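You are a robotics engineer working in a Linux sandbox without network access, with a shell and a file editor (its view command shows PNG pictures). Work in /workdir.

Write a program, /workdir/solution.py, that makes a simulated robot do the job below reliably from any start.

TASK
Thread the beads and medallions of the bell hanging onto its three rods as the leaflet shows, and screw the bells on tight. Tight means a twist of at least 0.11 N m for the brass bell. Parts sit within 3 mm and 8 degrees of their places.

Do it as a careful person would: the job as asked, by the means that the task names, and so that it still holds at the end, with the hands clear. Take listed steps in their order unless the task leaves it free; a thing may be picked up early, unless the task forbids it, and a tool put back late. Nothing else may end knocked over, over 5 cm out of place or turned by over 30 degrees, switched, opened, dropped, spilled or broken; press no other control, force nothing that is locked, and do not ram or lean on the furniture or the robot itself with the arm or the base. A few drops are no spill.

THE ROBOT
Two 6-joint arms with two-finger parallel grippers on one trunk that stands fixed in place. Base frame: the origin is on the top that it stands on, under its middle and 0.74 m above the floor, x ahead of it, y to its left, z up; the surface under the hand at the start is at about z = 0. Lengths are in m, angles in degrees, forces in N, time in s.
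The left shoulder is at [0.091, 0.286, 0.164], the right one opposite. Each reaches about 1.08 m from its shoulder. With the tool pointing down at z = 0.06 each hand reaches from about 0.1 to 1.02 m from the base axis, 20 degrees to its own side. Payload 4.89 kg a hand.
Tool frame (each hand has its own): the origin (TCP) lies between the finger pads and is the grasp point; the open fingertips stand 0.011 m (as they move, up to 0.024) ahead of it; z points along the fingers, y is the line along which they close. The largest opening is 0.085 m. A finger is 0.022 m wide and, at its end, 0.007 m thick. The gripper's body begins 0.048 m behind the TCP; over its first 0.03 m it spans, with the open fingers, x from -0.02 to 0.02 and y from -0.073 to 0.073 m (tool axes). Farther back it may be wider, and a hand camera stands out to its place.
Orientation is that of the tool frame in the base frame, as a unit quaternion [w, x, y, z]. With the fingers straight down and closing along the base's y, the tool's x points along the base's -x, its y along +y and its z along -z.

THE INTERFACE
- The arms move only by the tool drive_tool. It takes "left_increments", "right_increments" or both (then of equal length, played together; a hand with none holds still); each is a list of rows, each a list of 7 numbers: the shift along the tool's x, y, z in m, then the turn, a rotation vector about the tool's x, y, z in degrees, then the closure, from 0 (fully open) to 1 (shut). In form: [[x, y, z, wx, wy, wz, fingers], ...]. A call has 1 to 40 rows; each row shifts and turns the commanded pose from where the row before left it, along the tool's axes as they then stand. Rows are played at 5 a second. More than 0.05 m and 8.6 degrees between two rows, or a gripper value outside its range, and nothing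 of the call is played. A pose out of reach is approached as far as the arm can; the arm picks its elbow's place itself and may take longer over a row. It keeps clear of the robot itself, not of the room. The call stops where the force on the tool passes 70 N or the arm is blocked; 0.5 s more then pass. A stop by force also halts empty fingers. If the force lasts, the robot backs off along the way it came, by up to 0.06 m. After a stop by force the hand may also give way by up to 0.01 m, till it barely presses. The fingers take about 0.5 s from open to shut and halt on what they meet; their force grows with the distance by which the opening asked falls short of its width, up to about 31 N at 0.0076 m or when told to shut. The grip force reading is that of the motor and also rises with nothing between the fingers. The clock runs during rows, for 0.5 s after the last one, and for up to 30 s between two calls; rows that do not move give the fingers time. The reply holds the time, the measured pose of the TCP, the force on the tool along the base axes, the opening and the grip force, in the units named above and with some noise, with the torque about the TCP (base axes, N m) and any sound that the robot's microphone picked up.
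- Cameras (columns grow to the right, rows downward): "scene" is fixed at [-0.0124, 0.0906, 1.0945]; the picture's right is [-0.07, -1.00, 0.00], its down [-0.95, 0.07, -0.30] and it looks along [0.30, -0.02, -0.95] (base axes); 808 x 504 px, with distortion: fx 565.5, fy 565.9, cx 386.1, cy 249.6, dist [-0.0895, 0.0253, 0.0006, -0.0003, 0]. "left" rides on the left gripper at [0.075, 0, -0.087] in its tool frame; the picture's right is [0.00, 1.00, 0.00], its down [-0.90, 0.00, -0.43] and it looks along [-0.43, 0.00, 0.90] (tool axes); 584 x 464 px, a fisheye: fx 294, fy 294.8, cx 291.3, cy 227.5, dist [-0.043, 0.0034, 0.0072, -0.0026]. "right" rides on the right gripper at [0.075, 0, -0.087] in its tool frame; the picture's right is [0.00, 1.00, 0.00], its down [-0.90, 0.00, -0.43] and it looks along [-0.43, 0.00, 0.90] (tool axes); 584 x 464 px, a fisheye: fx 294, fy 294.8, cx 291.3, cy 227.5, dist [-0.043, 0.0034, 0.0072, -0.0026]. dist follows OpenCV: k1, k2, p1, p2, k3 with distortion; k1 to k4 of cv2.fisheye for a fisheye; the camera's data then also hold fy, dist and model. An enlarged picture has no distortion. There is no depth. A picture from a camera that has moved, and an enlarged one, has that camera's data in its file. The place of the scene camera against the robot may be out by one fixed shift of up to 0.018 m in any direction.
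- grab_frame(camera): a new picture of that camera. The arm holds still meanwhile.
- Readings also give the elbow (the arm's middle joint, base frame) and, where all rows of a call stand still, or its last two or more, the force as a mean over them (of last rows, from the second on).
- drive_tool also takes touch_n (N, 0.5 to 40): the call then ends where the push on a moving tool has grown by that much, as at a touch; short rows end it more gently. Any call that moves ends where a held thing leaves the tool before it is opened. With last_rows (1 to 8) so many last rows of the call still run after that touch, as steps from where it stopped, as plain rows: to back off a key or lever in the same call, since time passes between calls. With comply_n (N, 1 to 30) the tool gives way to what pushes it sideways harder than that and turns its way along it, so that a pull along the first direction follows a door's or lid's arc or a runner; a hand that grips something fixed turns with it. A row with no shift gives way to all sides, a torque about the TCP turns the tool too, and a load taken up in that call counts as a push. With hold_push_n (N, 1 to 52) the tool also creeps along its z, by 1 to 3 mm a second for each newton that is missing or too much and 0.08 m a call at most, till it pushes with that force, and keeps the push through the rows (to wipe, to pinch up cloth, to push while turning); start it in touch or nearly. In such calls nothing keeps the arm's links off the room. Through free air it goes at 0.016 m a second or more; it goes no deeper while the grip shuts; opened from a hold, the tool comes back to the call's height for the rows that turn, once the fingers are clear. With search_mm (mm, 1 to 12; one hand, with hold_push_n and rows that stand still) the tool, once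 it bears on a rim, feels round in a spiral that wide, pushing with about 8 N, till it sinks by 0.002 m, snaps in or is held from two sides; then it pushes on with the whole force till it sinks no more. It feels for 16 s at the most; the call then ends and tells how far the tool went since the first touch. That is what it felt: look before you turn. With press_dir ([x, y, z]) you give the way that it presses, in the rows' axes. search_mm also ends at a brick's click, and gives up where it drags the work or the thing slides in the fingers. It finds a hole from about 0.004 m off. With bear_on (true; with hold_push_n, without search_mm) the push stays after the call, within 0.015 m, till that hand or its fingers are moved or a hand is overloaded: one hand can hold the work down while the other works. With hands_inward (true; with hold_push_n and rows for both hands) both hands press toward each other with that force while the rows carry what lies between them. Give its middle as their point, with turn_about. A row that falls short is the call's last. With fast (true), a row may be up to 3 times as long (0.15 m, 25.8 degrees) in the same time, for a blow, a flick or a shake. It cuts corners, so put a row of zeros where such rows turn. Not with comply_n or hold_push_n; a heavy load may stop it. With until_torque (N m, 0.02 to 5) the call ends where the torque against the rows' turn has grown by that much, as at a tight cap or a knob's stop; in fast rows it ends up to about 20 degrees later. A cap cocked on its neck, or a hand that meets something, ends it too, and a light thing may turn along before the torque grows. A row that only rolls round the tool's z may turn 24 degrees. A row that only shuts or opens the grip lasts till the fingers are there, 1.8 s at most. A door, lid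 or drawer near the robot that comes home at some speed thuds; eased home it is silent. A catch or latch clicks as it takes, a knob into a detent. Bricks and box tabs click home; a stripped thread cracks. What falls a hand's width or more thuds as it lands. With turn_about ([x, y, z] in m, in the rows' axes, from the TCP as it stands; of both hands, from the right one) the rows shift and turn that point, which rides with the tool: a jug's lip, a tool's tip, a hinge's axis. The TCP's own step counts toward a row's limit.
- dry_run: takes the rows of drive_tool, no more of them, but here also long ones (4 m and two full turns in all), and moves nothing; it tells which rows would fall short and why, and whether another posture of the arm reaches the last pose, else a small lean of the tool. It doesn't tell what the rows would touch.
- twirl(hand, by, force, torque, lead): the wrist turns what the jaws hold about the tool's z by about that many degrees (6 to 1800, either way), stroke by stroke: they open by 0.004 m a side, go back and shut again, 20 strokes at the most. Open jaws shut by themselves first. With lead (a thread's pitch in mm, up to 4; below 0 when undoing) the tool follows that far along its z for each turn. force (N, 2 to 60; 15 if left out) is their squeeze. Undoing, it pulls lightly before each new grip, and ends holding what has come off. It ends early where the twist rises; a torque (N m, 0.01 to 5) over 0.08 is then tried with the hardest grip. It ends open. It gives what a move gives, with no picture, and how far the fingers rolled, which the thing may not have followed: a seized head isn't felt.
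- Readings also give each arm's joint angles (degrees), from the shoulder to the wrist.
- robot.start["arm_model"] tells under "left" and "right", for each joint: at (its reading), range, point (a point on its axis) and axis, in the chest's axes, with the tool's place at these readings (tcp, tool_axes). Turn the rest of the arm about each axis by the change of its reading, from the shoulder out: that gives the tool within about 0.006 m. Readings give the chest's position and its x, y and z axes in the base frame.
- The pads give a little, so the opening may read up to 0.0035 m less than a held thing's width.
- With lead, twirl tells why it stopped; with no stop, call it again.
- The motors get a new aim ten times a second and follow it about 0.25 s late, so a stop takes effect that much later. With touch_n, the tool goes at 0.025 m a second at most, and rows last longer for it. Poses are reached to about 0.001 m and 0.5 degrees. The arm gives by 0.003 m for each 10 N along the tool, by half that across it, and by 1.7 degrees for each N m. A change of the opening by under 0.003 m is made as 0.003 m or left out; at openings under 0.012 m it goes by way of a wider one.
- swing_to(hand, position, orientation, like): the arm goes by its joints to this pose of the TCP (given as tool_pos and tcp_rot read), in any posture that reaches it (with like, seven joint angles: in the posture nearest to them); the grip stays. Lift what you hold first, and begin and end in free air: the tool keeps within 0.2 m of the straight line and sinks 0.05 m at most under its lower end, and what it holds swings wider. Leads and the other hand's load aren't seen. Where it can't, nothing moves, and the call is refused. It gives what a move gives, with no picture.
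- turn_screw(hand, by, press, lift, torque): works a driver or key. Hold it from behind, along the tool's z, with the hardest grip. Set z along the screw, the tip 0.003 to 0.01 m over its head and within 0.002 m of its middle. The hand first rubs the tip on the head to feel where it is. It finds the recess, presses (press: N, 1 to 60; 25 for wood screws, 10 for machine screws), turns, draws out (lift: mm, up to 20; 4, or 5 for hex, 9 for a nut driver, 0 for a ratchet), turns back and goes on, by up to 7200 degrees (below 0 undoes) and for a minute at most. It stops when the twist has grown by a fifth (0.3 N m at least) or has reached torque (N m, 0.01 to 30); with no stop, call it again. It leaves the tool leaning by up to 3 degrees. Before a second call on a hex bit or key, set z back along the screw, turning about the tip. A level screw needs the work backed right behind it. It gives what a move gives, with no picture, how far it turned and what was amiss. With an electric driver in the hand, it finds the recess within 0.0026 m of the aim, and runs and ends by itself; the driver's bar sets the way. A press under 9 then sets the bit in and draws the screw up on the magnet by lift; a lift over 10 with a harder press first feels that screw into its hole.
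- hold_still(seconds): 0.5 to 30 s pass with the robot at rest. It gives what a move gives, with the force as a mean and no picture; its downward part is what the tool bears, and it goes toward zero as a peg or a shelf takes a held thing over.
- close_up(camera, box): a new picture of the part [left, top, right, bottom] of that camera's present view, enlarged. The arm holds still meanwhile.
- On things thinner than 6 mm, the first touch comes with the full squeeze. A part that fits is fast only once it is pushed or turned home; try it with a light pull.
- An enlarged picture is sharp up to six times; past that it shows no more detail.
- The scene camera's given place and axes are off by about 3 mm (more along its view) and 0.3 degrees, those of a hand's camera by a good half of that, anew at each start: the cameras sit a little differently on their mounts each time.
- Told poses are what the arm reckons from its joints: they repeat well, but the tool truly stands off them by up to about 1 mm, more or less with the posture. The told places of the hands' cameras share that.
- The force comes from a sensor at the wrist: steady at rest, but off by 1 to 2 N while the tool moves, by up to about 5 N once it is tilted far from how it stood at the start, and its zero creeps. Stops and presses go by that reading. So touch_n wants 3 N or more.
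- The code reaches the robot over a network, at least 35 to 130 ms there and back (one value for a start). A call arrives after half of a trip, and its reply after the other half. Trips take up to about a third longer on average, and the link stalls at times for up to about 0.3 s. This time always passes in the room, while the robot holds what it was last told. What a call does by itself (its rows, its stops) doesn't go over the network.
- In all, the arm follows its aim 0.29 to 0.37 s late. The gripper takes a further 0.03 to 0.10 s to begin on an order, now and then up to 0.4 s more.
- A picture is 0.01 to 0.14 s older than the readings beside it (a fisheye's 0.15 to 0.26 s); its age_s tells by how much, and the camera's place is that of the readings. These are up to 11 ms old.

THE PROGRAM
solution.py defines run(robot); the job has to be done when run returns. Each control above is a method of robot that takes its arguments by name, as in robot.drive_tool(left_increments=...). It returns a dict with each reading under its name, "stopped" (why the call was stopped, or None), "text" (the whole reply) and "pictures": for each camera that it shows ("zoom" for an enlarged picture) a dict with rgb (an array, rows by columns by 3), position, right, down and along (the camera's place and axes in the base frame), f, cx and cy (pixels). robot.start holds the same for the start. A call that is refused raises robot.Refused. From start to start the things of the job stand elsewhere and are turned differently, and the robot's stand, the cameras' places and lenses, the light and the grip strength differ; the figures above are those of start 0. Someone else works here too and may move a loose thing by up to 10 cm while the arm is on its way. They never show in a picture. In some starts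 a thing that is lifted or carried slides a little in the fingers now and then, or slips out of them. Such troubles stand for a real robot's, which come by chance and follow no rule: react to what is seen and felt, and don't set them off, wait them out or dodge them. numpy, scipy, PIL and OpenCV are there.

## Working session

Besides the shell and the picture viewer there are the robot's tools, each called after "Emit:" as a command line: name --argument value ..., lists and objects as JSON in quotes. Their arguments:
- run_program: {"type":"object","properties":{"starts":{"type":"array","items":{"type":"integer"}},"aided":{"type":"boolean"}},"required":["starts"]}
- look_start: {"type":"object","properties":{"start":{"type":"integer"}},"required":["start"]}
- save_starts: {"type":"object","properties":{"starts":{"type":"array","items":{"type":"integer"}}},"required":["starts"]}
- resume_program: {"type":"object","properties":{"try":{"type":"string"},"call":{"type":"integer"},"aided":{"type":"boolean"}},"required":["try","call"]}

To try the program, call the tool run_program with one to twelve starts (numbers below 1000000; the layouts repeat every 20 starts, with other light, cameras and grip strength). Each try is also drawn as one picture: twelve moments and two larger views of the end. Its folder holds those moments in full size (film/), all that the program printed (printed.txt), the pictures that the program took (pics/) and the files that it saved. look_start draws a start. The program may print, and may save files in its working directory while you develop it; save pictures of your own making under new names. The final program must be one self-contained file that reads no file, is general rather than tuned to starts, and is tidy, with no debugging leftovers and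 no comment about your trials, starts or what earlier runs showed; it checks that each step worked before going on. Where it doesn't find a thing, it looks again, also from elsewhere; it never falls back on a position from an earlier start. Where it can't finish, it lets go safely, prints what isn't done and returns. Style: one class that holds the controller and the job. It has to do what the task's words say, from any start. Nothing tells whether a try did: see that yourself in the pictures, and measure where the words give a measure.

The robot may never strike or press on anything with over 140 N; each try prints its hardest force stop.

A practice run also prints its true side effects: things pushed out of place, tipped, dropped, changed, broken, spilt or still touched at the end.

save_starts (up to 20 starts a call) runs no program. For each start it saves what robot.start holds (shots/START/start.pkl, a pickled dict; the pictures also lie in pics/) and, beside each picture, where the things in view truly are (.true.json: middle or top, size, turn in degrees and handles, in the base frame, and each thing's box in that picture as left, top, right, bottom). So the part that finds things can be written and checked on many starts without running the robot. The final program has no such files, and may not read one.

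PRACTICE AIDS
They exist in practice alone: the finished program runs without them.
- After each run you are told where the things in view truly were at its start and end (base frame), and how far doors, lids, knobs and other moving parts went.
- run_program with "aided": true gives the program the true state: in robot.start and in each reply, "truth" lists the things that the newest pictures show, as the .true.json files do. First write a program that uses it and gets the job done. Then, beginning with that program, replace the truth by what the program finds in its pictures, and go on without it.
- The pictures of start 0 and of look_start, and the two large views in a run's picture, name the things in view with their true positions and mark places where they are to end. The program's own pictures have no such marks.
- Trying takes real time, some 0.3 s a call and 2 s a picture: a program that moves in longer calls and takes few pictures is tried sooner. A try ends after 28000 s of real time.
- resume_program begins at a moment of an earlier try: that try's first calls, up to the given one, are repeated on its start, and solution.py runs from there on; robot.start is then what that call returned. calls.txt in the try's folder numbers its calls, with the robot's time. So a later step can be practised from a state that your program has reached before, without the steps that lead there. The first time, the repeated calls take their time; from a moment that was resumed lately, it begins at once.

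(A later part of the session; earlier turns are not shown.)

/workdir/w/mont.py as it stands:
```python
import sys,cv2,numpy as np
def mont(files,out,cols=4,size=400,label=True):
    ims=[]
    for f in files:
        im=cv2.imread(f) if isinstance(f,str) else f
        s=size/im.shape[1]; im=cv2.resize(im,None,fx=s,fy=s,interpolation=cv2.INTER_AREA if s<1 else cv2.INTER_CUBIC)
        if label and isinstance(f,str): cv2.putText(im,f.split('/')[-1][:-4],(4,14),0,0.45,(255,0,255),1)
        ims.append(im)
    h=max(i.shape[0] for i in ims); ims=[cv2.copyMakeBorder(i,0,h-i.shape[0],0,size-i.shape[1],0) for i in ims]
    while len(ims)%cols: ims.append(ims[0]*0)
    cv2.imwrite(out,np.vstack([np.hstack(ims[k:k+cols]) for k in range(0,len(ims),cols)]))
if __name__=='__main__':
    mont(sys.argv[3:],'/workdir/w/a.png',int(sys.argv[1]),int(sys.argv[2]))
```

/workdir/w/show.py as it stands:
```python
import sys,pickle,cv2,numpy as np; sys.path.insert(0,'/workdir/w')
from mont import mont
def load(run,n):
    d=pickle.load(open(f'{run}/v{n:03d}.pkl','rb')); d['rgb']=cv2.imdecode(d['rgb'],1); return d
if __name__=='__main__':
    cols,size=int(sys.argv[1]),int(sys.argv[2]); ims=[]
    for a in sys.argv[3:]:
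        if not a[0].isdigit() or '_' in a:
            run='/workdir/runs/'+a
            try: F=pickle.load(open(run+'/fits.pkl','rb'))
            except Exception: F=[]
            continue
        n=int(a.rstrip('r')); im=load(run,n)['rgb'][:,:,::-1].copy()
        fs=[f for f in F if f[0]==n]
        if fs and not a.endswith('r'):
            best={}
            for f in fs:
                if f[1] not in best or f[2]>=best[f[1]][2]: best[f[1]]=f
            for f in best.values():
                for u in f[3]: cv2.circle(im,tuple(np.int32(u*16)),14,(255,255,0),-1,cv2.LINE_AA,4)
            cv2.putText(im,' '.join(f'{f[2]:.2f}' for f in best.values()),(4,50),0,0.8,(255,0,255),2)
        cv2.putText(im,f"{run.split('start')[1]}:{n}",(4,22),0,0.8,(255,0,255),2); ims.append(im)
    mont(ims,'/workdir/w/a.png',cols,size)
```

Emit:
run_program --starts '[1,2,3,7,8,9,10,11]' --aided true

```text
start 1: the program ran to its end; ended at 1488 s after 991 calls; force stops 0; side effects: none; picture: runs/018_start1/film.png
truly, at the start (base frame, m): green round bead middle [0.268, 0.158, 0.015], turned -87.0 degrees; blue mirror medallion middle [0.334, -0.449, 0.027], turned -93.0 degrees; yellow barrel bead middle [0.33, 0.162, 0.018], turned -87.0 degrees; yellow barrel bead middle [0.271, 0.093, 0.018], turned -87.0 degrees; orange mirror medallion middle [0.337, -0.383, 0.027], turned -93.0 degrees; pink round bead middle [0.333, 0.096, 0.015], turned -87.0 degrees; green round bead middle [0.275, 0.027, 0.015], turned -87.0 degrees; blue mirror medallion middle [0.33, -0.515, 0.027], turned -93.0 degrees; yellow barrel bead middle [0.337, 0.03, 0.018], turned -87.0 degrees; brass bell middle [0.275, -0.38, 0.024], turned -93.0 degrees; brass bell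 middle [0.272, -0.446, 0.024], turned -93.0 degrees; brass bell middle [0.269, -0.512, 0.024], turned -93.0 degrees; bead tray middle [0.302, 0.094, 0.007], turned -87.0 degrees
truly, at the end (base frame, m): green round bead middle [0.294, -0.26, 0.049], turned -80.0 degrees; blue mirror medallion middle [0.296, -0.1, 0.081], turned -91.0 degrees; yellow barrel bead middle [0.294, -0.26, 0.116], turned -87.0 degrees; yellow barrel bead middle [0.296, -0.1, 0.116], turned -88.0 degrees; orange mirror medallion middle [0.296, -0.18, 0.087], turned -90.0 degrees; pink round bead middle [0.296, -0.18, 0.119], turned 84.0 degrees; green round bead middle [0.296, -0.1, 0.049], turned -83.0 degrees; blue mirror medallion middle [0.294, -0.26, 0.081], turned 87.0 degrees; yellow barrel bead middle [0.295, -0.18, 0.052], turned -84.0 degrees; brass bell middle [0.295, -0.1, 0.147], turned -72.0 degrees; brass bell middle [0.295, -0.18, 0.147], turned 141.0 degrees; brass bell middle [0.295, -0.26, 0.147], turned -120.0 degrees

start 2: the program ran to its end; ended at 1147 s after 798 calls; force stops 0; side effects: none; picture: runs/018_start2/film.png
truly, at the start (base frame, m): green round bead middle [0.235, 0.249, 0.015], turned -87.0 degrees; blue mirror medallion middle [0.294, -0.356, 0.027], turned -93.0 degrees; yellow barrel bead middle [0.296, 0.252, 0.018], turned -87.0 degrees; yellow barrel bead middle [0.238, 0.183, 0.018], turned -87.0 degrees; orange mirror medallion middle [0.297, -0.29, 0.027], turned -93.0 degrees; pink round bead middle [0.3, 0.186, 0.015], turned -87.0 degrees; green round bead middle [0.241, 0.117, 0.015], turned -87.0 degrees; blue mirror medallion middle [0.291, -0.422, 0.027], turned -93.0 degrees; yellow barrel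 bead middle [0.303, 0.12, 0.018], turned -87.0 degrees; brass bell middle [0.235, -0.287, 0.024], turned -93.0 degrees; brass bell middle [0.232, -0.353, 0.024], turned -93.0 degrees; brass bell middle [0.229, -0.419, 0.024], turned -93.0 degrees; bell hanging leaflet middle [0.535, -0.346, 0.133], turned -83.0 degrees; hanger bar middle [0.245, -0.08, 0.076], turned -90.0 degrees
truly, at the end (base frame, m): green round bead middle [0.245, -0.16, 0.049], turned -83.0 degrees; blue mirror medallion middle [0.246, 0.0, 0.081], turned -90.0 degrees; yellow barrel bead middle [0.246, -0.08, 0.052], turned -85.0 degrees; yellow barrel bead middle [0.245, -0.161, 0.116], turned -81.0 degrees; orange mirror medallion middle [0.246, -0.081, 0.087], turned -90.0 degrees; pink round bead middle [0.246, -0.081, 0.119], turned -139.0 degrees; green round bead middle [0.245, 0.0, 0.049], turned -85.0 degrees; blue mirror medallion middle [0.245, -0.161, 0.081], turned -91.0 degrees; yellow barrel bead middle [0.245, 0.0, 0.116], turned 55.0 degrees; brass bell middle [0.245, 0.0, 0.147], turned -120.0 degrees; brass bell middle [0.245, -0.08, 0.147], turned -136.0 degrees; brass bell middle [0.245, -0.16, 0.147], turned -132.0 degrees

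start 3: the program ran to its end; ended at 612 s after 482 calls; force stops 0; side effects: none; picture: runs/018_start3/film.png
truly, at the start (base frame, m): green round bead middle [0.234, 0.199, 0.015], turned -86.0 degrees; blue mirror medallion middle [0.291, -0.4, 0.027], turned -90.0 degrees; yellow barrel bead middle [0.295, 0.203, 0.018], turned -86.0 degrees; yellow barrel bead middle [0.238, 0.133, 0.018], turned -86.0 degrees; orange mirror medallion middle [0.291, -0.334, 0.027], turned -90.0 degrees; pink round bead middle [0.3, 0.137, 0.015], turned -86.0 degrees; green round bead middle [0.242, 0.067, 0.015], turned -86.0 degrees; blue mirror medallion middle [0.291, -0.466, 0.027], turned -90.0 degrees; yellow barrel bead middle [0.304, 0.071, 0.018], turned -86.0 degrees; brass bell middle [0.229, -0.334, 0.024], turned -90.0 degrees; brass bell middle [0.229, -0.4, 0.024], turned -90.0 degrees; brass bell middle [0.229, -0.466, 0.024], turned -90.0 degrees; bell hanging leaflet middle [0.515, -0.445, 0.133], turned -93.0 degrees; hanger bar middle [0.245, -0.13, 0.076], turned -90.0 degrees; bell tray middle [0.26, -0.4, 0.007], turned -90.0 degrees; bead bar holder middle [0.245, -0.13, 0.014], turned -90.0 degrees
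truly, at the end (base frame, m): blue mirror medallion middle [0.246, -0.05, 0.081], turned -58.0 degrees; yellow barrel bead middle [0.295, 0.203, 0.018], turned -86.0 degrees; yellow barrel bead middle [0.246, -0.05, 0.116], turned -86.0 degrees; orange mirror medallion middle [0.246, -0.13, 0.087], turned -135.0 degrees; pink round bead middle [0.666, -0.248, 0.01], turned -6.0 degrees; green round bead middle [0.245, -0.05, 0.049], turned -80.0 degrees; blue mirror medallion middle [0.245, -0.21, 0.081], turned -103.0 degrees; yellow barrel bead middle [0.245, -0.13, 0.052], turned -11.0 degrees; brass bell middle [0.229, -0.334, 0.024], turned -90.0 degrees; brass bell middle [0.229, -0.4, 0.024], turned -90.0 degrees; brass bell middle [0.229, -0.466, 0.024], turned -90.0 degrees
Stopped: no pink bead is found.
Not done: the bell is not on the left rod.
Not done: no bell is tight on the left rod.
Not done: the pink bead is not on the middle rod.
Not done: the bell is not on the middle rod.
Not done: no bell is tight on the middle rod.
Not done: the yellow bead is not on the right rod.
Not done: the bell is not on the right rod.
Not done: no bell is tight on the right rod.

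start 7: the program ran to its end; ended at 1395 s after 937 calls; force stops 0; side effects: none; picture: runs/018_start7/film.png
truly, at the start (base frame, m): green round bead middle [0.272, 0.207, 0.015], turned -85.0 degrees; blue mirror medallion middle [0.341, -0.411, 0.027], turned -102.0 degrees; yellow barrel bead middle [0.334, 0.213, 0.018], turned -85.0 degrees; yellow barrel bead middle [0.278, 0.142, 0.018], turned -85.0 degrees; orange mirror medallion middle [0.354, -0.347, 0.027], turned -102.0 degrees; pink round bead middle [0.34, 0.147, 0.015], turned -85.0 degrees; green round bead middle [0.284, 0.076, 0.015], turned -85.0 degrees; blue mirror medallion middle [0.327, -0.476, 0.027], turned -102.0 degrees; yellow barrel bead middle [0.346, 0.082, 0.018], turned -85.0 degrees; brass bell middle [0.293, -0.334, 0.024], turned -102.0 degrees; brass bell middle [0.28, -0.399, 0.024], turned -102.0 degrees; brass bell middle [0.267, -0.464, 0.024], turned -102.0 degrees; bell hanging leaflet middle [0.542, -0.429, 0.133], turned -90.0 degrees; bell tray middle [0.31, -0.405, 0.007], turned -102.0 degrees; hanger bar middle [0.295, -0.13, 0.076], turned -90.0 degrees; bead bar holder middle [0.295, -0.13, 0.014], turned -90.0 degrees
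truly, at the end (base frame, m): green round bead middle [0.295, -0.211, 0.049], turned -79.0 degrees; blue mirror medallion middle [0.295, -0.051, 0.081], turned -90.0 degrees; yellow barrel bead middle [0.294, -0.211, 0.116], turned -16.0 degrees; yellow barrel bead middle [0.295, -0.051, 0.116], turned -78.0 degrees; orange mirror medallion middle [0.295, -0.13, 0.087], turned -90.0 degrees; pink round bead middle [0.295, -0.13, 0.119], turned -86.0 degrees; green round bead middle [0.295, -0.051, 0.049], turned -77.0 degrees; blue mirror medallion middle [0.294, -0.211, 0.081], turned 90.0 degrees; yellow barrel bead middle [0.295, -0.131, 0.052], turned -2.0 degrees; brass bell middle [0.295, -0.051, 0.147], turned -161.0 degrees; brass bell middle [0.295, -0.131, 0.147], turned -136.0 degrees; brass bell middle [0.295, -0.211, 0.147], turned -51.0 degrees

start 8: the program ran to its end; ended at 1788 s after 1169 calls; force stops 0; side effects: none; picture: runs/018_start8/film.png
truly, at the start (base frame, m): green round bead middle [0.276, 0.239, 0.015], turned -83.0 degrees; blue mirror medallion middle [0.35, -0.336, 0.027], turned -90.0 degrees; yellow barrel bead middle [0.338, 0.247, 0.018], turned -83.0 degrees; yellow barrel bead middle [0.284, 0.174, 0.018], turned -83.0 degrees; orange mirror medallion middle [0.35, -0.27, 0.027], turned -90.0 degrees; pink round bead middle [0.345, 0.181, 0.015], turned -83.0 degrees; green round bead middle [0.292, 0.108, 0.015], turned -83.0 degrees; blue mirror medallion middle [0.35, -0.402, 0.027], turned -90.0 degrees; yellow barrel bead middle [0.353, 0.116, 0.018], turned -83.0 degrees; brass bell middle [0.288, -0.27, 0.024], turned -90.0 degrees; brass bell middle [0.288, -0.336, 0.024],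 turned -90.0 degrees; brass bell middle [0.288, -0.402, 0.024], turned -90.0 degrees; bell hanging leaflet middle [0.582, -0.303, 0.133], turned -91.0 degrees; bead tray middle [0.315, 0.178, 0.007], turned -83.0 degrees; hanger bar middle [0.295, -0.08, 0.076], turned -90.0 degrees; bead bar holder middle [0.295, -0.08, 0.014], turned -90.0 degrees
truly, at the end (base frame, m): green round bead middle [0.295, -0.159, 0.049], turned -74.0 degrees; blue mirror medallion middle [0.296, 0.0, 0.081], turned -91.0 degrees; yellow barrel bead middle [0.296, 0.0, 0.116], turned -54.0 degrees; yellow barrel bead middle [0.295, -0.079, 0.052], turned -76.0 degrees; orange mirror medallion middle [0.295, -0.079, 0.087], turned 89.0 degrees; pink round bead middle [0.295, -0.08, 0.119], turned -72.0 degrees; green round bead middle [0.296, 0.001, 0.049], turned -77.0 degrees; blue mirror medallion middle [0.295, -0.159, 0.081], turned -91.0 degrees; yellow barrel bead middle [0.295, -0.159, 0.116], turned -88.0 degrees; brass bell middle [0.295, 0.0, 0.147], turned -124.0 degrees; brass bell middle [0.295, -0.08, 0.147], turned -134.0 degrees; brass bell middle [0.295, -0.16, 0.147], turned -120.0 degrees

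start 9: the program ran to its end; ended at 1405 s after 924 calls; force stops 0; side effects: none; picture: runs/018_start9/film.png
truly, at the start (base frame, m): green round bead middle [0.276, 0.245, 0.015], turned -91.0 degrees; blue mirror medallion middle [0.348, -0.341, 0.027], turned -88.0 degrees; yellow barrel bead middle [0.338, 0.244, 0.018], turned -91.0 degrees; yellow barrel bead middle [0.275, 0.179, 0.018], turned -91.0 degrees; orange mirror medallion middle [0.346, -0.275, 0.027], turned -88.0 degrees; pink round bead middle [0.337, 0.178, 0.015], turned -91.0 degrees; green round bead middle [0.274, 0.113, 0.015], turned -91.0 degrees; blue mirror medallion middle [0.351, -0.406, 0.027], turned -88.0 degrees; yellow barrel bead middle [0.336, 0.112, 0.018], turned -91.0 degrees; brass bell middle [0.284, -0.277, 0.024], turned -88.0 degrees; brass bell middle [0.286, -0.343, 0.024], turned -88.0 degrees; brass bell middle [0.289, -0.409, 0.024], turned -88.0 degrees; bell hanging leaflet middle [0.595, -0.36, 0.133], turned -97.0 degrees; hanger bar middle [0.295, -0.08, 0.076], turned -90.0 degrees; bead bar holder middle [0.295, -0.08, 0.014], turned -90.0 degrees; bell tray middle [0.317, -0.342, 0.007], turned -88.0 degrees
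truly, at the end (base frame, m): green round bead middle [0.294, -0.16, 0.049], turned -92.0 degrees; blue mirror medallion middle [0.296, 0.0, 0.081], turned -91.0 degrees; yellow barrel bead middle [0.294, -0.16, 0.116], turned -77.0 degrees; yellow barrel bead middle [0.296, 0.0, 0.116], turned -90.0 degrees; orange mirror medallion middle [0.296, -0.08, 0.087], turned -91.0 degrees; pink round bead middle [0.296, -0.08, 0.119], turned -91.0 degrees; green round bead middle [0.296, 0.0, 0.049], turned -93.0 degrees; blue mirror medallion middle [0.294, -0.16, 0.081], turned 88.0 degrees; yellow barrel bead middle [0.295, -0.08, 0.052], turned -93.0 degrees; brass bell middle [0.295, -0.16, 0.147], turned 13.0 degrees; brass bell middle [0.295, 0.0, 0.147], turned -121.0 degrees; brass bell middle [0.295, -0.08, 0.147], turned -38.0 degrees

start 10: the program ran to its end; ended at 1322 s after 924 calls; force stops 0; side effects: none; picture: runs/018_start10/film.png
truly, at the start (base frame, m): green round bead middle [0.267, 0.315, 0.015], turned -86.0 degrees; blue mirror medallion middle [0.335, -0.311, 0.027], turned -98.0 degrees; yellow barrel bead middle [0.328, 0.319, 0.018], turned -86.0 degrees; yellow barrel bead middle [0.271, 0.249, 0.018], turned -86.0 degrees; orange mirror medallion middle [0.344, -0.246, 0.027], turned -98.0 degrees; pink round bead middle [0.333, 0.253, 0.015], turned -86.0 degrees; green round bead middle [0.275, 0.183, 0.015], turned -86.0 degrees; blue mirror medallion middle [0.327, -0.376, 0.027], turned -98.0 degrees; yellow barrel bead middle [0.337, 0.187, 0.018], turned -86.0 degrees; brass bell middle [0.283, -0.237, 0.024], turned -98.0 degrees; brass bell middle [0.274, -0.303, 0.024], turned -98.0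 degrees; brass bell middle [0.265, -0.368, 0.024], turned -98.0 degrees; bell hanging leaflet middle [0.566, -0.272, 0.133], turned -84.0 degrees; bead tray middle [0.302, 0.251, 0.007], turned -86.0 degrees; bell tray middle [0.305, -0.307, 0.007], turned -98.0 degrees
truly, at the end (base frame, m): green round bead middle [0.294, -0.11, 0.049], turned -81.0 degrees; blue mirror medallion middle [0.296, 0.049, 0.081], turned 90.0 degrees; yellow barrel bead middle [0.295, -0.111, 0.116], turned 146.0 degrees; yellow barrel bead middle [0.296, 0.049, 0.116], turned -87.0 degrees; orange mirror medallion middle [0.296, -0.03, 0.087], turned -90.0 degrees; pink round bead middle [0.296, -0.03, 0.119], turned -153.0 degrees; green round bead middle [0.295, 0.05, 0.049], turned -81.0 degrees; blue mirror medallion middle [0.295, -0.111, 0.081], turned -90.0 degrees; yellow barrel bead middle [0.295, -0.03, 0.052], turned -69.0 degrees; brass bell middle [0.295, 0.05, 0.147], turned -17.0 degrees; brass bell middle [0.295, -0.03, 0.147], turned 138.0 degrees; brass bell middle [0.295, -0.11, 0.147], turned -126.0 degrees

start 11: the program ran to its end; ended at 923 s after 656 calls; force stops 0; side effects: none; picture: runs/018_start11/film.png
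truly, at the start (base frame, m): green round bead middle [0.273, 0.266, 0.015], turned -89.0 degrees; blue mirror medallion middle [0.35, -0.344, 0.027], turned -84.0 degrees; yellow barrel bead middle [0.335, 0.268, 0.018], turned -89.0 degrees; yellow barrel bead middle [0.274, 0.2, 0.018], turned -89.0 degrees; orange mirror medallion middle [0.343, -0.278, 0.027], turned -84.0 degrees; pink round bead middle [0.336, 0.202, 0.015], turned -89.0 degrees; green round bead middle [0.276, 0.134, 0.015], turned -89.0 degrees; blue mirror medallion middle [0.357, -0.41, 0.027], turned -84.0 degrees; yellow barrel bead middle [0.338, 0.136, 0.018], turned -89.0 degrees; brass bell middle [0.282, -0.285, 0.024], turned -84.0 degrees; brass bell middle [0.289, -0.351, 0.024], turned -84.0 degrees; brass bell middle [0.296, -0.416, 0.024], turned -84.0 degrees; bell hanging leaflet middle [0.578, -0.396, 0.133], turned -102.0 degrees; hanger bar middle [0.295, -0.08, 0.076], turned -90.0 degrees; bead bar holder middle [0.295, -0.08, 0.014], turned -90.0 degrees; bead tray middle [0.305, 0.201, 0.007], turned -89.0 degrees
truly, at the end (base frame, m): green round bead middle [0.295, -0.159, 0.049], turned -118.0 degrees; blue mirror medallion middle [0.296, 0.001, 0.081], turned -90.0 degrees; yellow barrel bead middle [0.295, -0.159, 0.116], turned -47.0 degrees; yellow barrel bead middle [0.296, 0.001, 0.116], turned -89.0 degrees; orange mirror medallion middle [0.295, -0.079, 0.087], turned -90.0 degrees; pink round bead middle [0.296, -0.079, 0.119], turned -138.0 degrees; green round bead middle [0.296, 0.0, 0.049], turned -90.0 degrees; blue mirror medallion middle [0.296, -0.16, 0.081], turned -90.0 degrees; yellow barrel bead middle [0.295, -0.08, 0.052], turned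 -75.0 degrees; brass bell middle [0.295, 0.0, 0.147], turned -114.0 degrees; brass bell middle [0.295, -0.08, 0.147], turned -121.0 degrees; brass bell middle [0.295, -0.16, 0.147], turned -113.0 degrees
```

```bash
cd /workdir; tail -40 runs/018_start3/events.txt | cut -c1-220; for s in 1 2 3 7 8 9 10 11; do echo $s drops $(grep -c DROP runs/018_start$s/events.txt) picks $(grep -c ' pick ' runs/018_start$s/events.txt) fail $(grep -c ' pick .*False' runs/018_start$s/events.txt) setdown $(grep -c set_down runs/018_start$s/events.txt) HEARD $(grep -c HEARD runs/018_start$s/events.txt); done
```

```text
 433.6 measure_held  -> True [-0.1674  0.1079 22.528 ] bore [ 0.1734  0.0095 -0.9848] pic88
 433.6 hover  -> True 
 440.2 lower_onto  -> True tip [ 0.2456 -0.211   0.135 ] F [-0.2, -0.4, 3.0] foot 0.0589
 441.4 thread  -> True 
 447.6 on_rod  -> <blue medallion [ 0.2457 -0.211   0.081 ] tilt0@0 yaw77.0 s0.71 c0.66>  pic90
 447.6 add [blue medallion,2] -> None 
 458.9 survey [[ 0.33   -0.0505  0.3   ],[yellow bead]] -> None [<yellow bead [0.2956 0.2025 0.018 ] tilt0@0 yaw0.0 s0.75 c0.53>,<yellow bead [0.2381 0.1327 0.018 ] tilt0@0 yaw0.0 s0.74 c0.48>] pic93
 458.9 find [yellow bead,[ 0.246  -0.0505  0.135 ]] -> <yellow bead [0.2381 0.1327 0.018 ] tilt0@0 yaw0.0 s0.74 c0.48> TRUE yellow barrel bead err [ 0.1 -0.3  0. ] tilt 0
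 458.9 plan_grip  -> <grip [0.2381 0.1327 0.033 ] yaw0 lean0 w0.0220 upTrue> 
 464.1 look_closely  -> <yellow bead [0.2377 0.1332 0.0181] tilt0@-112 yaw0.0 s0.77 c0.84> TRUE yellow barrel bead err [-0.3  0.2  0.1] tilt 0 pic94
 464.1 plan_grip  -> <grip [0.2377 0.1332 0.0331] yaw0 lean0 w0.0220 upTrue> 
 471.3 pick  -> True 
 475.2 measure_held  -> True [ 0.4142  0.0424 15.4134] bore [-0.004  -0.0005 -1.    ] pic95
 475.2 hover  -> True 
 480.3 lower_onto  -> True tip [ 0.2457 -0.0503  0.135 ] F [-0.4, 0.5, 2.2] foot 0.1027
 481.5 thread  -> True 
 484.9 on_rod  -> <yellow bead [ 0.2457 -0.0506  0.1158] tilt0@0 yaw0.0 s0.74 c0.56>  pic97
 484.9 add [yellow bead,0] -> None 
 484.9 find [pink bead,[ 0.2463 -0.1299  0.135 ]] -> <pink bead [0.3001 0.1371 0.015 ] tilt0@0 yaw0.0 s0.79 c0.92> TRUE pink round bead err [1.1 0.1 0. ] tilt 0
 484.9 plan_grip  -> <grip [0.3001 0.1371 0.032 ] yaw0 lean0 w0.0219 upTrue> 
 489.9 look_closely  -> <pink bead [0.3001 0.1371 0.0142] tilt1@128 yaw-0.0 s0.73 c0.92> TRUE pink round bead err [ 1.1  0.1 -0.8] tilt 0 pic98
 489.9 plan_grip  -> <grip [0.3001 0.1371 0.0312] yaw-0 lean0 w0.0220 upTrue> 
 497.1 pick  -> True 
 500.3 DROP pink bead hover [ 0.2617 -0.1803  0.2069]
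 503.0 HEARD ['heard: thud']
 504.0 thread  -> False 
 512.6 on_rod  -> None  pic100
 523.8 survey [[ 0.33 -0.18  0.3 ],[pink bead]] -> None [] pic106
 536.4 survey [[ 0.33 -0.09  0.3 ],[pink bead]] -> None [] pic108
 541.8 survey [[ 0.33 -0.35  0.3 ],[pink bead]] -> None [] pic113
 559.0 is_solid  -> False  pic116
 559.0 survey [[ 0.55 -0.09  0.36],[pink bead]] -> None [] pic116
 562.2 survey [[ 0.55 -0.35  0.36],[pink bead]] -> None [] pic117
 569.5 survey [[0.33 0.17 0.3 ],[pink bead]] -> None [] pic118
 577.9 survey [[ 0.33 -0.62  0.3 ],[pink bead]] -> None [] pic122
 592.1 survey [[0.55 0.17 0.36],[pink bead]] -> None [] pic123
 598.3 survey [[ 0.55 -0.62  0.36],[pink bead]] -> None [] pic126
 606.1 survey [[0.33 0.45 0.3 ],[pink bead]] -> None [] pic127
 610.1 survey [[0.55 0.45 0.36],[pink bead]] -> None [] pic128
 612.4 end
1 drops 5 picks 28 fail 1 setdown 10 HEARD 5
2 drops 3 picks 21 fail 0 setdown 6 HEARD 3
3 drops 3 picks 12 fail 0 setdown 2 HEARD 3
7 drops 6 picks 27 fail 0 setdown 9 HEARD 5
8 drops 5 picks 36 fail 11 setdown 8 HEARD 5
9 drops 4 picks 28 fail 4 setdown 8 HEARD 3
10 drops 5 picks 25 fail 0 setdown 8 HEARD 3
11 drops 1 picks 15 fail 0 setdown 2 HEARD 1
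```

View /workdir/runs/018_start3/film.png

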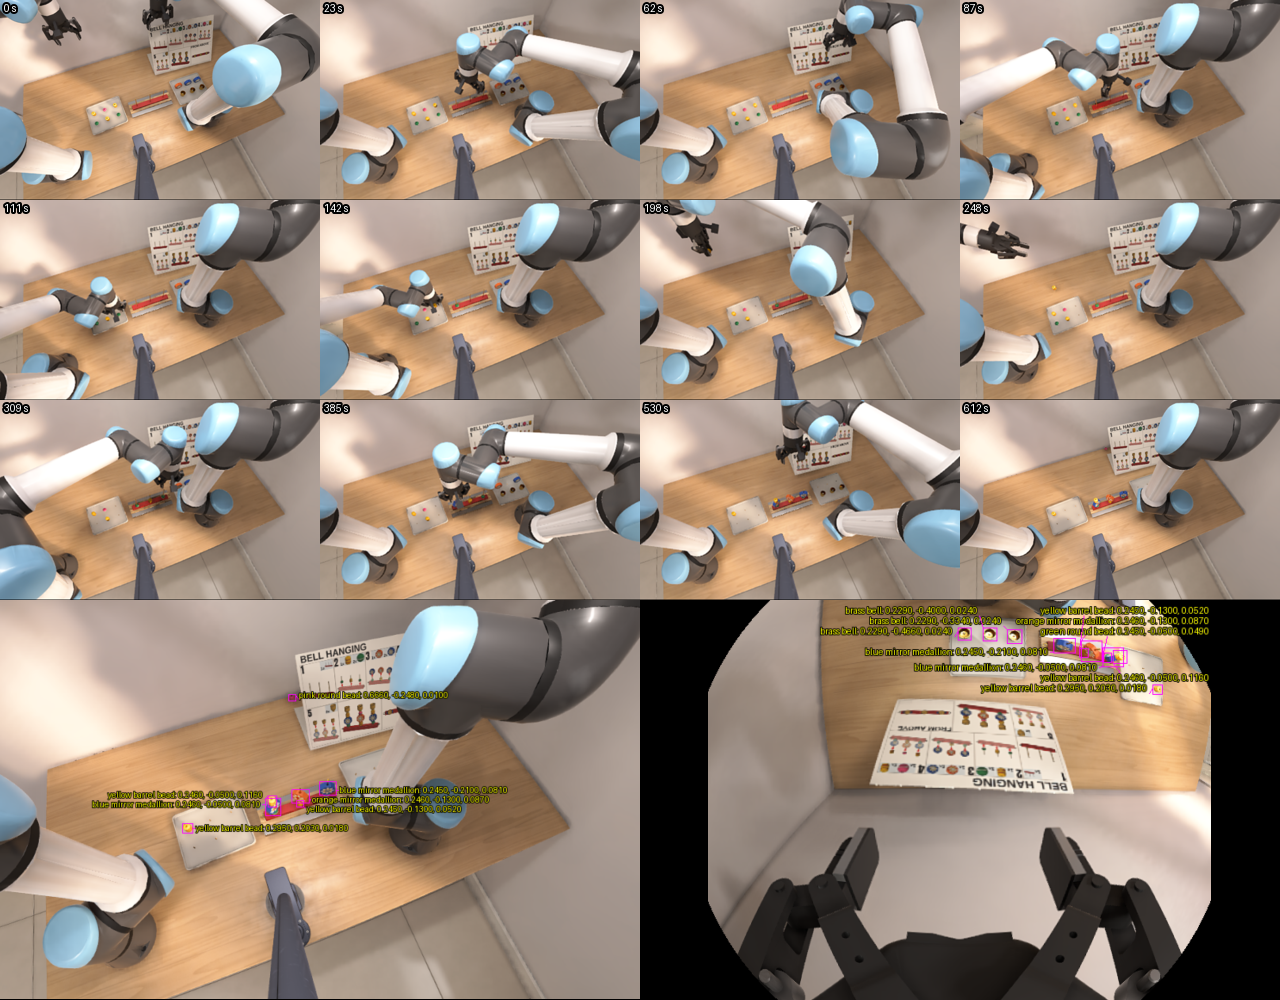

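```bash
cd /workdir; grep -n "pic 11[3-7]" -A6 runs/018_start3/log.txt | grep -v "fit 11[3-7] .* score 0.[0-4]" | cut -c1-200 | head -50; python3 w/show.py 3 420 018_start3 113 114 115 116 117 123; grep -v "measure_held\|hover\|lower_onto" runs/018_start8/events.txt | cut -c1-200 | awk '/pick.*False/{c++} {a[NR]=$0} END{for(i=1;i<=NR;i++) if(a[i]~/pick .*False/){for(j=i-4;j<=i;j++) if(!(j in d)){print a[j]; d[j]=1}}}' | head -70
```

```text
2379: 541.8 close_up pic 113
2381- 541.8       bell share 0.11
2383- 541.8       bell share 0.11
2385- 541.8       bell share 0.11
--
2413: 555.5 grab_frame pic 114
2414: 555.5 close_up pic 115
2415- 555.5   fit 115 round_outline [ 0.6661 -0.247   0.015 ] d [-1.6  1.3  0. ] rot [0. 0. 0.] score 0.74
2416- 555.5       pink bead share 0.81
2417- 555.5 > is_solid [<pink bead [ 0.6661 -0.247   0.015 ] tilt0@0 yaw0.0 s0.74 c0.81>]
2418- 557.9 drive_tool r 7 {} [0.5496, -0.2472, 0.3598] J6 -45.8 F [0.0, -0.2, -0.5] T [0.0, 0.02, -0.03] gap 0.0852  
2419- 559.0 hold_still r 0 {'seconds': 0.5} [0.5496, -0.2469, 0.3597] J6 -45.6 F [-0.3, -0.1, -0.1] T [-0.01, -0.01, -0.02] gap 0.0852  
2420: 559.0 close_up pic 116
2421- 559.0 *** is_solid  -> False  pic116
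2422- 559.0 *** survey [[ 0.55 -0.09  0.36],[pink bead]] -> None [] pic116
2423- 559.0 > survey [[ 0.55 -0.35  0.36],[pink bead]]
2424- 561.1 drive_tool r 7 {} [0.5498, -0.3506, 0.359] J6 -7.7 F [0.2, -0.3, -0.5] T [0.01, 0.01, -0.03] gap 0.0852  
2425- 562.2 hold_still r 0 {'seconds': 0.5} [0.5498, -0.3503, 0.3589] J6 -7.7 F [0.4, -0.1, -0.5] T [-0.02, 0.05, -0.03] gap 0.0852  
2426: 562.2 grab_frame pic 117
2427- 562.2 *** survey [[ 0.55 -0.35  0.36],[pink bead]] -> None [] pic117
2428- 562.2 > survey [[0.33 0.17 0.3 ],[pink bead]]
2429- 564.5 drive_tool r 8 {} [0.449, -0.4798, 0.6208] J6 -28.6 F [-0.1, 0.5, -0.4] T [-0.08, 0.01, -0.03] gap 0.0852  
2430- 567.4 drive_tool l 11 {} [0.3302, 0.1705, 0.3595] J6 21.5 F [-0.6, -0.2, 0.3] T [0.02, -0.09, -0.02] gap 0.0847  
2431- 568.4 drive_tool l 2 {} [0.3307, 0.1704, 0.2995] J6 21.3 F [-0.8, 0.0, 0.6] T [0.01, -0.12, 0.01] gap 0.0847  
2432- 569.5 hold_still l 0 {'seconds': 0.5} [0.3306, 0.1705, 0.2997] J6 21.3 F [-1.1, -0.1, 0.7] T [0.02, -0.16, 0.01] gap 0.0847  
 173.0 find [yellow bead,[ 0.3106 -0.1296  0.23  ]] -> <yellow bead [ 0.3378 -0.1393  0.0262] tilt87@-173 yaw-86.5 s0.78 c0.77> TRUE yellow barrel bead err [ 0.8  0.7 -1.8] tilt 92
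 173.0 plan_grip  -> <grip [ 0.3398 -0.1391  0.0431] yaw-173 lean0 w0.0220 upFalse> 
 188.4 look_closely  -> <yellow bead [ 0.3385 -0.1393  0.0279] tilt89@-172 yaw-89.8 s0.79 c0.77> TRUE yellow barrel bead err [ 1.5  0.7 -0.1] tilt 92 pic64
 188.4 plan_grip  -> <grip [ 0.3405 -0.139   0.0449] yaw-172 lean0 w0.0220 upFalse> 
 194.7 pick  -> False 
 204.7 find [yellow bead,[ 0.3403 -0.1386  0.2304]] -> <yellow bead [ 0.338  -0.1392  0.0255] tilt88@-172 yaw-79.5 s0.78 c0.78> TRUE yellow barrel bead err [ 1.   0.8 -2.5] tilt 92
 204.7 plan_grip  -> <grip [ 0.3423 -0.141   0.0421] yaw-22 lean10 w0.0291 upFalse> 
 216.4 look_closely  -> <yellow bead [ 0.3369 -0.1393  0.0278] tilt88@-173 yaw-79.5 s0.80 c0.79> TRUE yellow barrel bead err [-0.1  0.7 -0.2] tilt 92 pic72
 216.4 plan_grip  -> <grip [ 0.3389 -0.139   0.0447] yaw-173 lean0 w0.0220 upFalse> 
 231.0 pick  -> False 
 241.2 find [yellow bead,[ 0.3388 -0.1398  0.2301]] -> <yellow bead [ 0.3381 -0.1393  0.0257] tilt88@-172 yaw-79.5 s0.78 c0.78> TRUE yellow barrel bead err [ 1.1  0.7 -2.3] tilt 92
 241.2 plan_grip  -> <grip [ 0.3424 -0.141   0.0424] yaw-22 lean10 w0.0291 upFalse> 
 254.0 look_closely  -> <yellow bead [ 0.3373 -0.1393  0.0273] tilt88@-173 yaw-79.6 s0.80 c0.79> TRUE yellow barrel bead err [ 0.3  0.7 -0.7] tilt 92 pic80
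 254.0 plan_grip  -> <grip [ 0.3416 -0.1411  0.044 ] yaw-23 lean10 w0.0291 upFalse> 
 260.4 pick  -> False 
 266.6 find [yellow bead,[ 0.3424 -0.141   0.2299]] -> <yellow bead [ 0.3385 -0.1394  0.0244] tilt88@-173 yaw-80.0 s0.77 c0.78> TRUE yellow barrel bead err [ 1.5  0.6 -3.6] tilt 92
 266.6 plan_grip  -> <grip [ 0.3385 -0.1389  0.0413] yaw82 lean0 w0.0269 upFalse> 
 279.0 look_closely  -> <yellow bead [ 0.3374 -0.1401  0.028 ] tilt87@-172 yaw-75.3 s0.81 c0.75> TRUE yellow barrel bead err [ 0.4 -0.1 -0. ] tilt 92 pic87
 279.0 plan_grip  -> <grip [ 0.3394 -0.1398  0.0449] yaw-172 lean0 w0.0220 upFalse> 
 290.6 pick  -> False 
 795.0 plan_grip  -> <grip [ 0.4854 -0.1255  0.0544] yaw-3 lean0 w0.0463 upFalse> 
 802.6 plan_grip  -> <grip [ 0.4904 -0.1207  0.0405] yaw61 lean0 w0.0335 upFalse> 
 813.0 look_closely  -> <blue medallion [ 0.4887 -0.125   0.0233] tilt53@-61 yaw-269.0 s0.69 c0.59> TRUE blue mirror medallion err [-0.3 -0.   0.3] tilt 53 pic142
 813.0 plan_grip  -> <grip [ 0.4887 -0.1285  0.0433] yaw89 lean0 w0.0373 upFalse> 
 827.9 pick  -> False 
 977.8 find [yellow bead,[0.2953 0.0009 0.135 ]] -> <yellow bead [ 0.3379 -0.1404  0.0244] tilt87@-175 yaw-87.3 s0.76 c0.73> TRUE yellow barrel bead err [ 0.9 -0.4 -3.6] tilt 92
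 985.2 plan_grip  -> <grip [ 0.3399 -0.1402  0.0413] yaw-175 lean0 w0.0220 upFalse> 
 994.2 look_closely  -> <yellow bead [ 0.3382 -0.1396  0.0279] tilt88@-173 yaw-80.2 s0.81 c0.74> TRUE yellow barrel bead err [ 1.2  0.4 -0.1] tilt 92 pic157
 994.2 plan_grip  -> <grip [ 0.3402 -0.1394  0.0449] yaw-173 lean0 w0.0220 upFalse> 
1000.3 pick  -> False 
1022.3 find [yellow bead,[ 0.3404 -0.1392  0.2299]] -> <yellow bead [ 0.3378 -0.1394  0.0258] tilt87@-173 yaw-80.1 s0.76 c0.75> TRUE yellow barrel bead err [ 0.8  0.6 -2.2] tilt 92
1022.3 plan_grip  -> <grip [ 0.3421 -0.1412  0.0425] yaw-23 lean10 w0.0291 upFalse> 
1028.8 look_closely  -> <yellow bead [ 0.3368 -0.1395  0.0283] tilt88@-173 yaw-79.5 s0.79 c0.76> TRUE yellow barrel bead err [-0.2  0.5  0.3] tilt 92 pic164
1028.8 plan_grip  -> <grip [ 0.3388 -0.1392  0.0452] yaw-173 lean0 w0.0220 upFalse> 
1043.4 pick  -> False 
1053.4 find [yellow bead,[ 0.3386 -0.1391  0.23  ]] -> <yellow bead [ 0.338  -0.1392  0.0254] tilt88@-174 yaw-87.0 s0.76 c0.75> TRUE yellow barrel bead err [ 1.   0.8 -2.6] tilt 92
1053.4 plan_grip  -> <grip [ 0.3423 -0.1411  0.042 ] yaw-24 lean10 w0.0291 upFalse> 
1065.5 look_closely  -> <yellow bead [ 0.3368 -0.1392  0.0279] tilt88@-174 yaw-86.8 s0.80 c0.76> TRUE yellow barrel bead err [-0.2  0.8 -0.1] tilt 92 pic169
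1065.5 plan_grip  -> <grip [ 0.3447 -0.1426  0.0438] yaw-24 lean10 w0.0291 upFalse> 
1072.0 pick  -> False 
1093.3 find [yellow bead,[ 0.3446 -0.1431  0.2303]] -> <yellow bead [ 0.337  -0.1393  0.0287] tilt86@-174 yaw-86.9 s0.77 c0.74> TRUE yellow barrel bead err [-0.   0.7  0.7] tilt 92
1093.3 plan_grip  -> <grip [ 0.3389 -0.139   0.0456] yaw-174 lean0 w0.0220 upFalse> 
1101.2 look_closely  -> <yellow bead [ 0.3384 -0.1394  0.0279] tilt89@-173 yaw-87.9 s0.79 c0.72> TRUE yellow barrel bead err [ 1.4  0.6 -0.1] tilt 92 pic176
1101.2 plan_grip  -> <grip [ 0.3404 -0.1391  0.0449] yaw-173 lean0 w0.0220 upFalse> 
1107.4 pick  -> False 
1243.2 find [yellow bead,[ 0.2952 -0.1591  0.135 ]] -> <yellow bead [ 0.3384 -0.1393  0.0247] tilt87@-173 yaw-80.1 s0.77 c0.75> TRUE yellow barrel bead err [ 1.4  0.7 -3.3] tilt 92
1243.2 plan_grip  -> <grip [ 0.3403 -0.1391  0.0416] yaw-173 lean0 w0.0220 upFalse> 
1254.0 look_closely  -> <yellow bead [ 0.3382 -0.1393  0.0274] tilt88@-173 yaw-86.7 s0.80 c0.73> TRUE yellow barrel bead err [ 1.2  0.7 -0.6] tilt 92 pic201
1254.0 plan_grip  -> <grip [ 0.3402 -0.1391  0.0444] yaw-173 lean0 w0.0220 upFalse> 
1260.3 pick  -> False 
1270.3 find [yellow bead,[ 0.3403 -0.1394  0.2297]] -> <yellow bead [ 0.3378 -0.139   0.0264] tilt88@-173 yaw-80.1 s0.76 c0.75> TRUE yellow barrel bead err [ 0.8  1.  -1.6] tilt 92
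1270.3 plan_grip  -> <grip [ 0.3397 -0.1388  0.0433] yaw-173 lean0 w0.0220 upFalse> 
1281.3 look_closely  -> <yellow bead [ 0.338  -0.1394  0.0276] tilt88@-173 yaw-79.0 s0.80 c0.73> TRUE yellow barrel bead err [ 1.   0.6 -0.4] tilt 92 pic204
1281.3 plan_grip  -> <grip [ 0.34   -0.1391  0.0445] yaw-173 lean0 w0.0220 upFalse> 
1287.6 pick  -> False 
```

View /workdir/w/a.png

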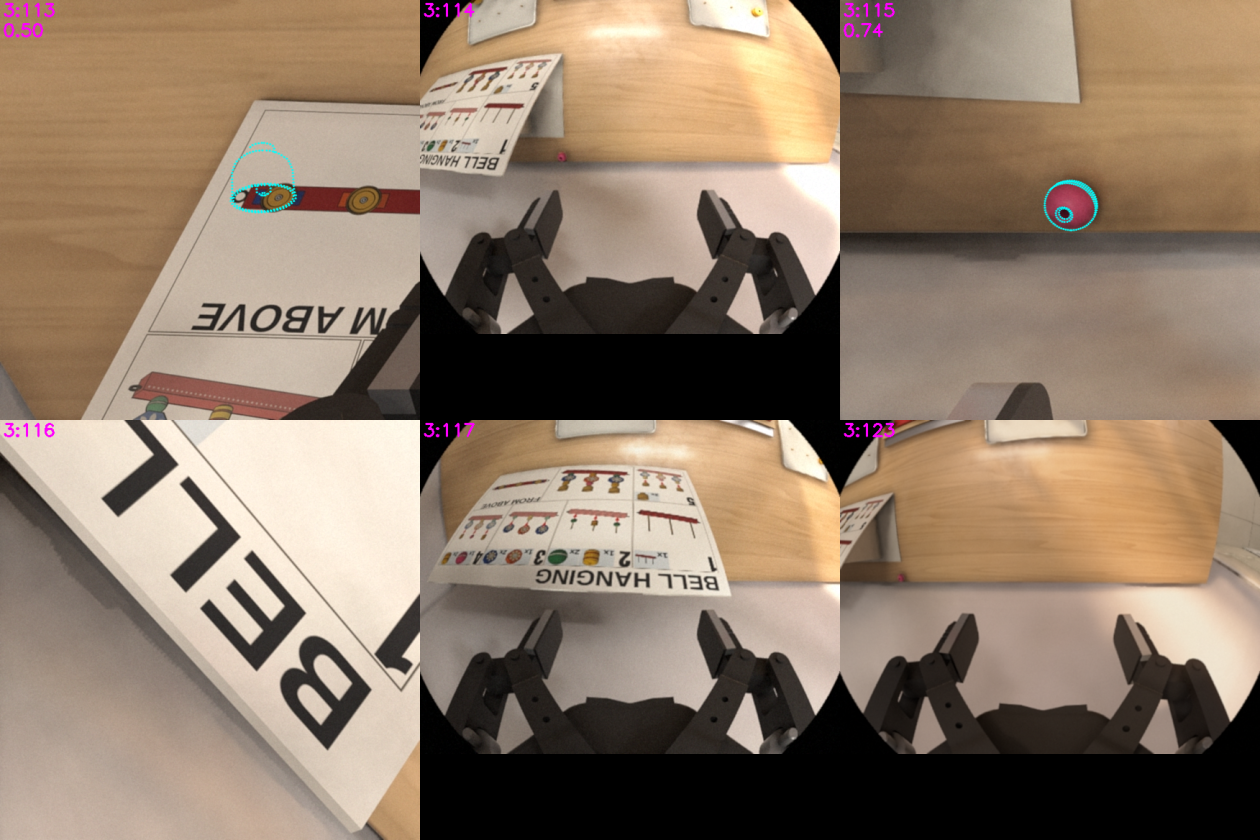

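```bash
cd /workdir; awk '$1>=188.4 && $1<=194.8' runs/018_start8/log.txt | grep -v " fit \|share" | cut -c1-260; echo ...; awk '$1>=1280 && $1<=1420' runs/018_start8/events.txt | cut -c1-220; python3 w/show.py 3 420 018_start8 63 64 72 80 87 204
```

```text
 188.4 hold_still r 0 {'seconds': 0.5} [0.3398, -0.1395, 0.1143] J6 -161.7 F [-0.2, -0.1, 0.4] T [0.03, -0.02, 0.01] gap 0.0391  
 188.4 close_up pic 64
 188.4 *** look_closely  -> <yellow bead [ 0.3385 -0.1393  0.0279] tilt89@-172 yaw-89.8 s0.79 c0.77> TRUE yellow barrel bead err [ 1.5  0.7 -0.1] tilt 92 pic64
 188.4 > plan_grip [<yellow bead [ 0.3385 -0.1393  0.0279] tilt89@-172 yaw-89.8 s0.79 c0.77>]
 188.4 dry_run False
 188.4 *** plan_grip  -> <grip [ 0.3405 -0.139   0.0449] yaw-172 lean0 w0.0220 upFalse> 
 190.6 drive_tool r 1 {} [0.3403, -0.1395, 0.0803] J6 -162.2 F [0.4, 0.0, 0.9] T [0.01, 0.08, 0.01] gap 0.0391  
 193.0 drive_tool r 8 {'touch_n': 8} [0.3404, -0.139, 0.0517] J6 -162.2 F [-0.4, 0.5, 1.6] T [-0.11, 0.06, 0.01] gap 0.0391 stopped in row 8 (right hand): the force on the tool changed by as much as was asked; the commanded pose now l 
 194.7 drive_tool r 5 {} [0.3404, -0.1384, 0.2307] J6 -162.0 F [0.2, -0.5, 0.1] T [0.07, 0.04, 0.0] gap 0.0391  
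 194.7 *** pick  -> False 
...
1281.3 look_closely  -> <yellow bead [ 0.338  -0.1394  0.0276] tilt88@-173 yaw-79.0 s0.80 c0.73> TRUE yellow barrel bead err [ 1.   0.6 -0.4] tilt 92 pic204
1281.3 plan_grip  -> <grip [ 0.34   -0.1391  0.0445] yaw-173 lean0 w0.0220 upFalse> 
1287.6 pick  -> False 
1297.6 survey [[ 0.3403 -0.1399  0.3   ],[yellow bead]] -> None [<yellow bead [ 0.3382 -0.1392  0.0255] tilt88@-174 yaw-86.9 s0.77 c0.75>] pic206
1297.6 find [yellow bead,[ 0.3403 -0.1399  0.2302]] -> <yellow bead [ 0.3382 -0.1392  0.0255] tilt88@-174 yaw-86.9 s0.77 c0.75> TRUE yellow barrel bead err [ 1.2  0.8 -2.5] tilt 92
1297.6 plan_grip  -> <grip [ 0.3424 -0.1411  0.0421] yaw-24 lean10 w0.0291 upFalse> 
1304.6 look_closely  -> <yellow bead [ 0.3369 -0.1391  0.0283] tilt88@-174 yaw-87.6 s0.79 c0.76> TRUE yellow barrel bead err [-0.1  0.9  0.3] tilt 92 pic207
1304.6 plan_grip  -> <grip [ 0.3448 -0.1425  0.0443] yaw-24 lean10 w0.0291 upFalse> 
1313.6 pick  -> True 
1324.7 set_down  -> None [0.4719 0.1791 0.0278] [<yellow bead [0.4695 0.1705 0.0115] tilt88@-75 yaw10.9 s0.00 c0.00>]
1329.2 find [yellow bead,[0.4724 0.1788 0.2299]] -> <yellow bead [0.4695 0.1705 0.0115] tilt88@-75 yaw10.9 s0.00 c0.00> TRUE green round bead err [173.5 170.5 -37.5] tilt 0
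1335.2 plan_grip  -> <grip [0.4665 0.1822 0.0282] yaw-75 lean-29 w0.0220 upFalse> 
1342.0 plan_grip  -> <grip [0.4675 0.1641 0.0274] yaw75 lean-29 w0.0220 upFalse> 
1353.2 look_closely  -> <yellow bead [0.4699 0.1718 0.0101] tilt88@-105 yaw-13.9 s0.80 c0.76> TRUE yellow barrel bead err [-0.1  0.8 -0.9] tilt 92 pic209
1353.2 plan_grip  -> <grip [0.4678 0.164  0.0269] yaw75 lean-29 w0.0220 upFalse> 
1361.7 pick  -> True 
1372.6 set_down  -> None [0.4743 0.1871 0.0222] [<yellow bead [0.4699 0.1708 0.0132] tilt0@-107 yaw-14.9 s0.00 c0.00>]
1377.1 find [yellow bead,[0.4742 0.1866 0.2301]] -> <yellow bead [0.4699 0.1708 0.0132] tilt0@-107 yaw-14.9 s0.00 c0.00> TRUE yellow barrel bead err [-0.1 -0.2  2.2] tilt 92
1377.1 plan_grip  -> <grip [0.4699 0.1708 0.0282] yaw0 lean0 w0.0220 upTrue> 
1386.1 look_closely  -> <yellow bead [0.4693 0.1712 0.0129] tilt0@178 yaw-14.9 s0.79 c0.83> TRUE yellow barrel bead err [-0.7  0.2 -0.1] tilt 180 pic210
1386.1 plan_grip  -> <grip [0.4693 0.1712 0.0279] yaw0 lean0 w0.0220 upTrue> 
1394.1 pick  -> True 
1401.3 measure_held  -> True [ 0.6315  0.27   15.4081] bore [ 0.0061  0.0047 -1.    ] pic211
1401.3 hover  -> True 
1406.2 lower_onto  -> True tip [ 0.295  -0.1593  0.135 ] F [1.6, -0.2, 2.3] foot 0.1027
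1407.5 thread  -> True 
1411.0 on_rod  -> <yellow bead [ 0.2948 -0.1588  0.1151] tilt0@0 yaw0.0 s0.79 c0.68>  pic213
1411.0 add [yellow bead,2] -> None 
1414.3 on_rod  -> <blue medallion [0.2953 0.0004 0.0811] tilt0@0 yaw89.9 s0.62 c0.45>  pic214
1414.3 medallion_skew  -> 0.159 
1414.3 find [bell,[0.2956 0.0008 0.135 ]] -> <bell [ 0.2885 -0.2693  0.023 ] tilt0@0 yaw0.0 s0.78 c0.47> TRUE brass bell err [ 0.5  0.7 -1. ] tilt 0
```

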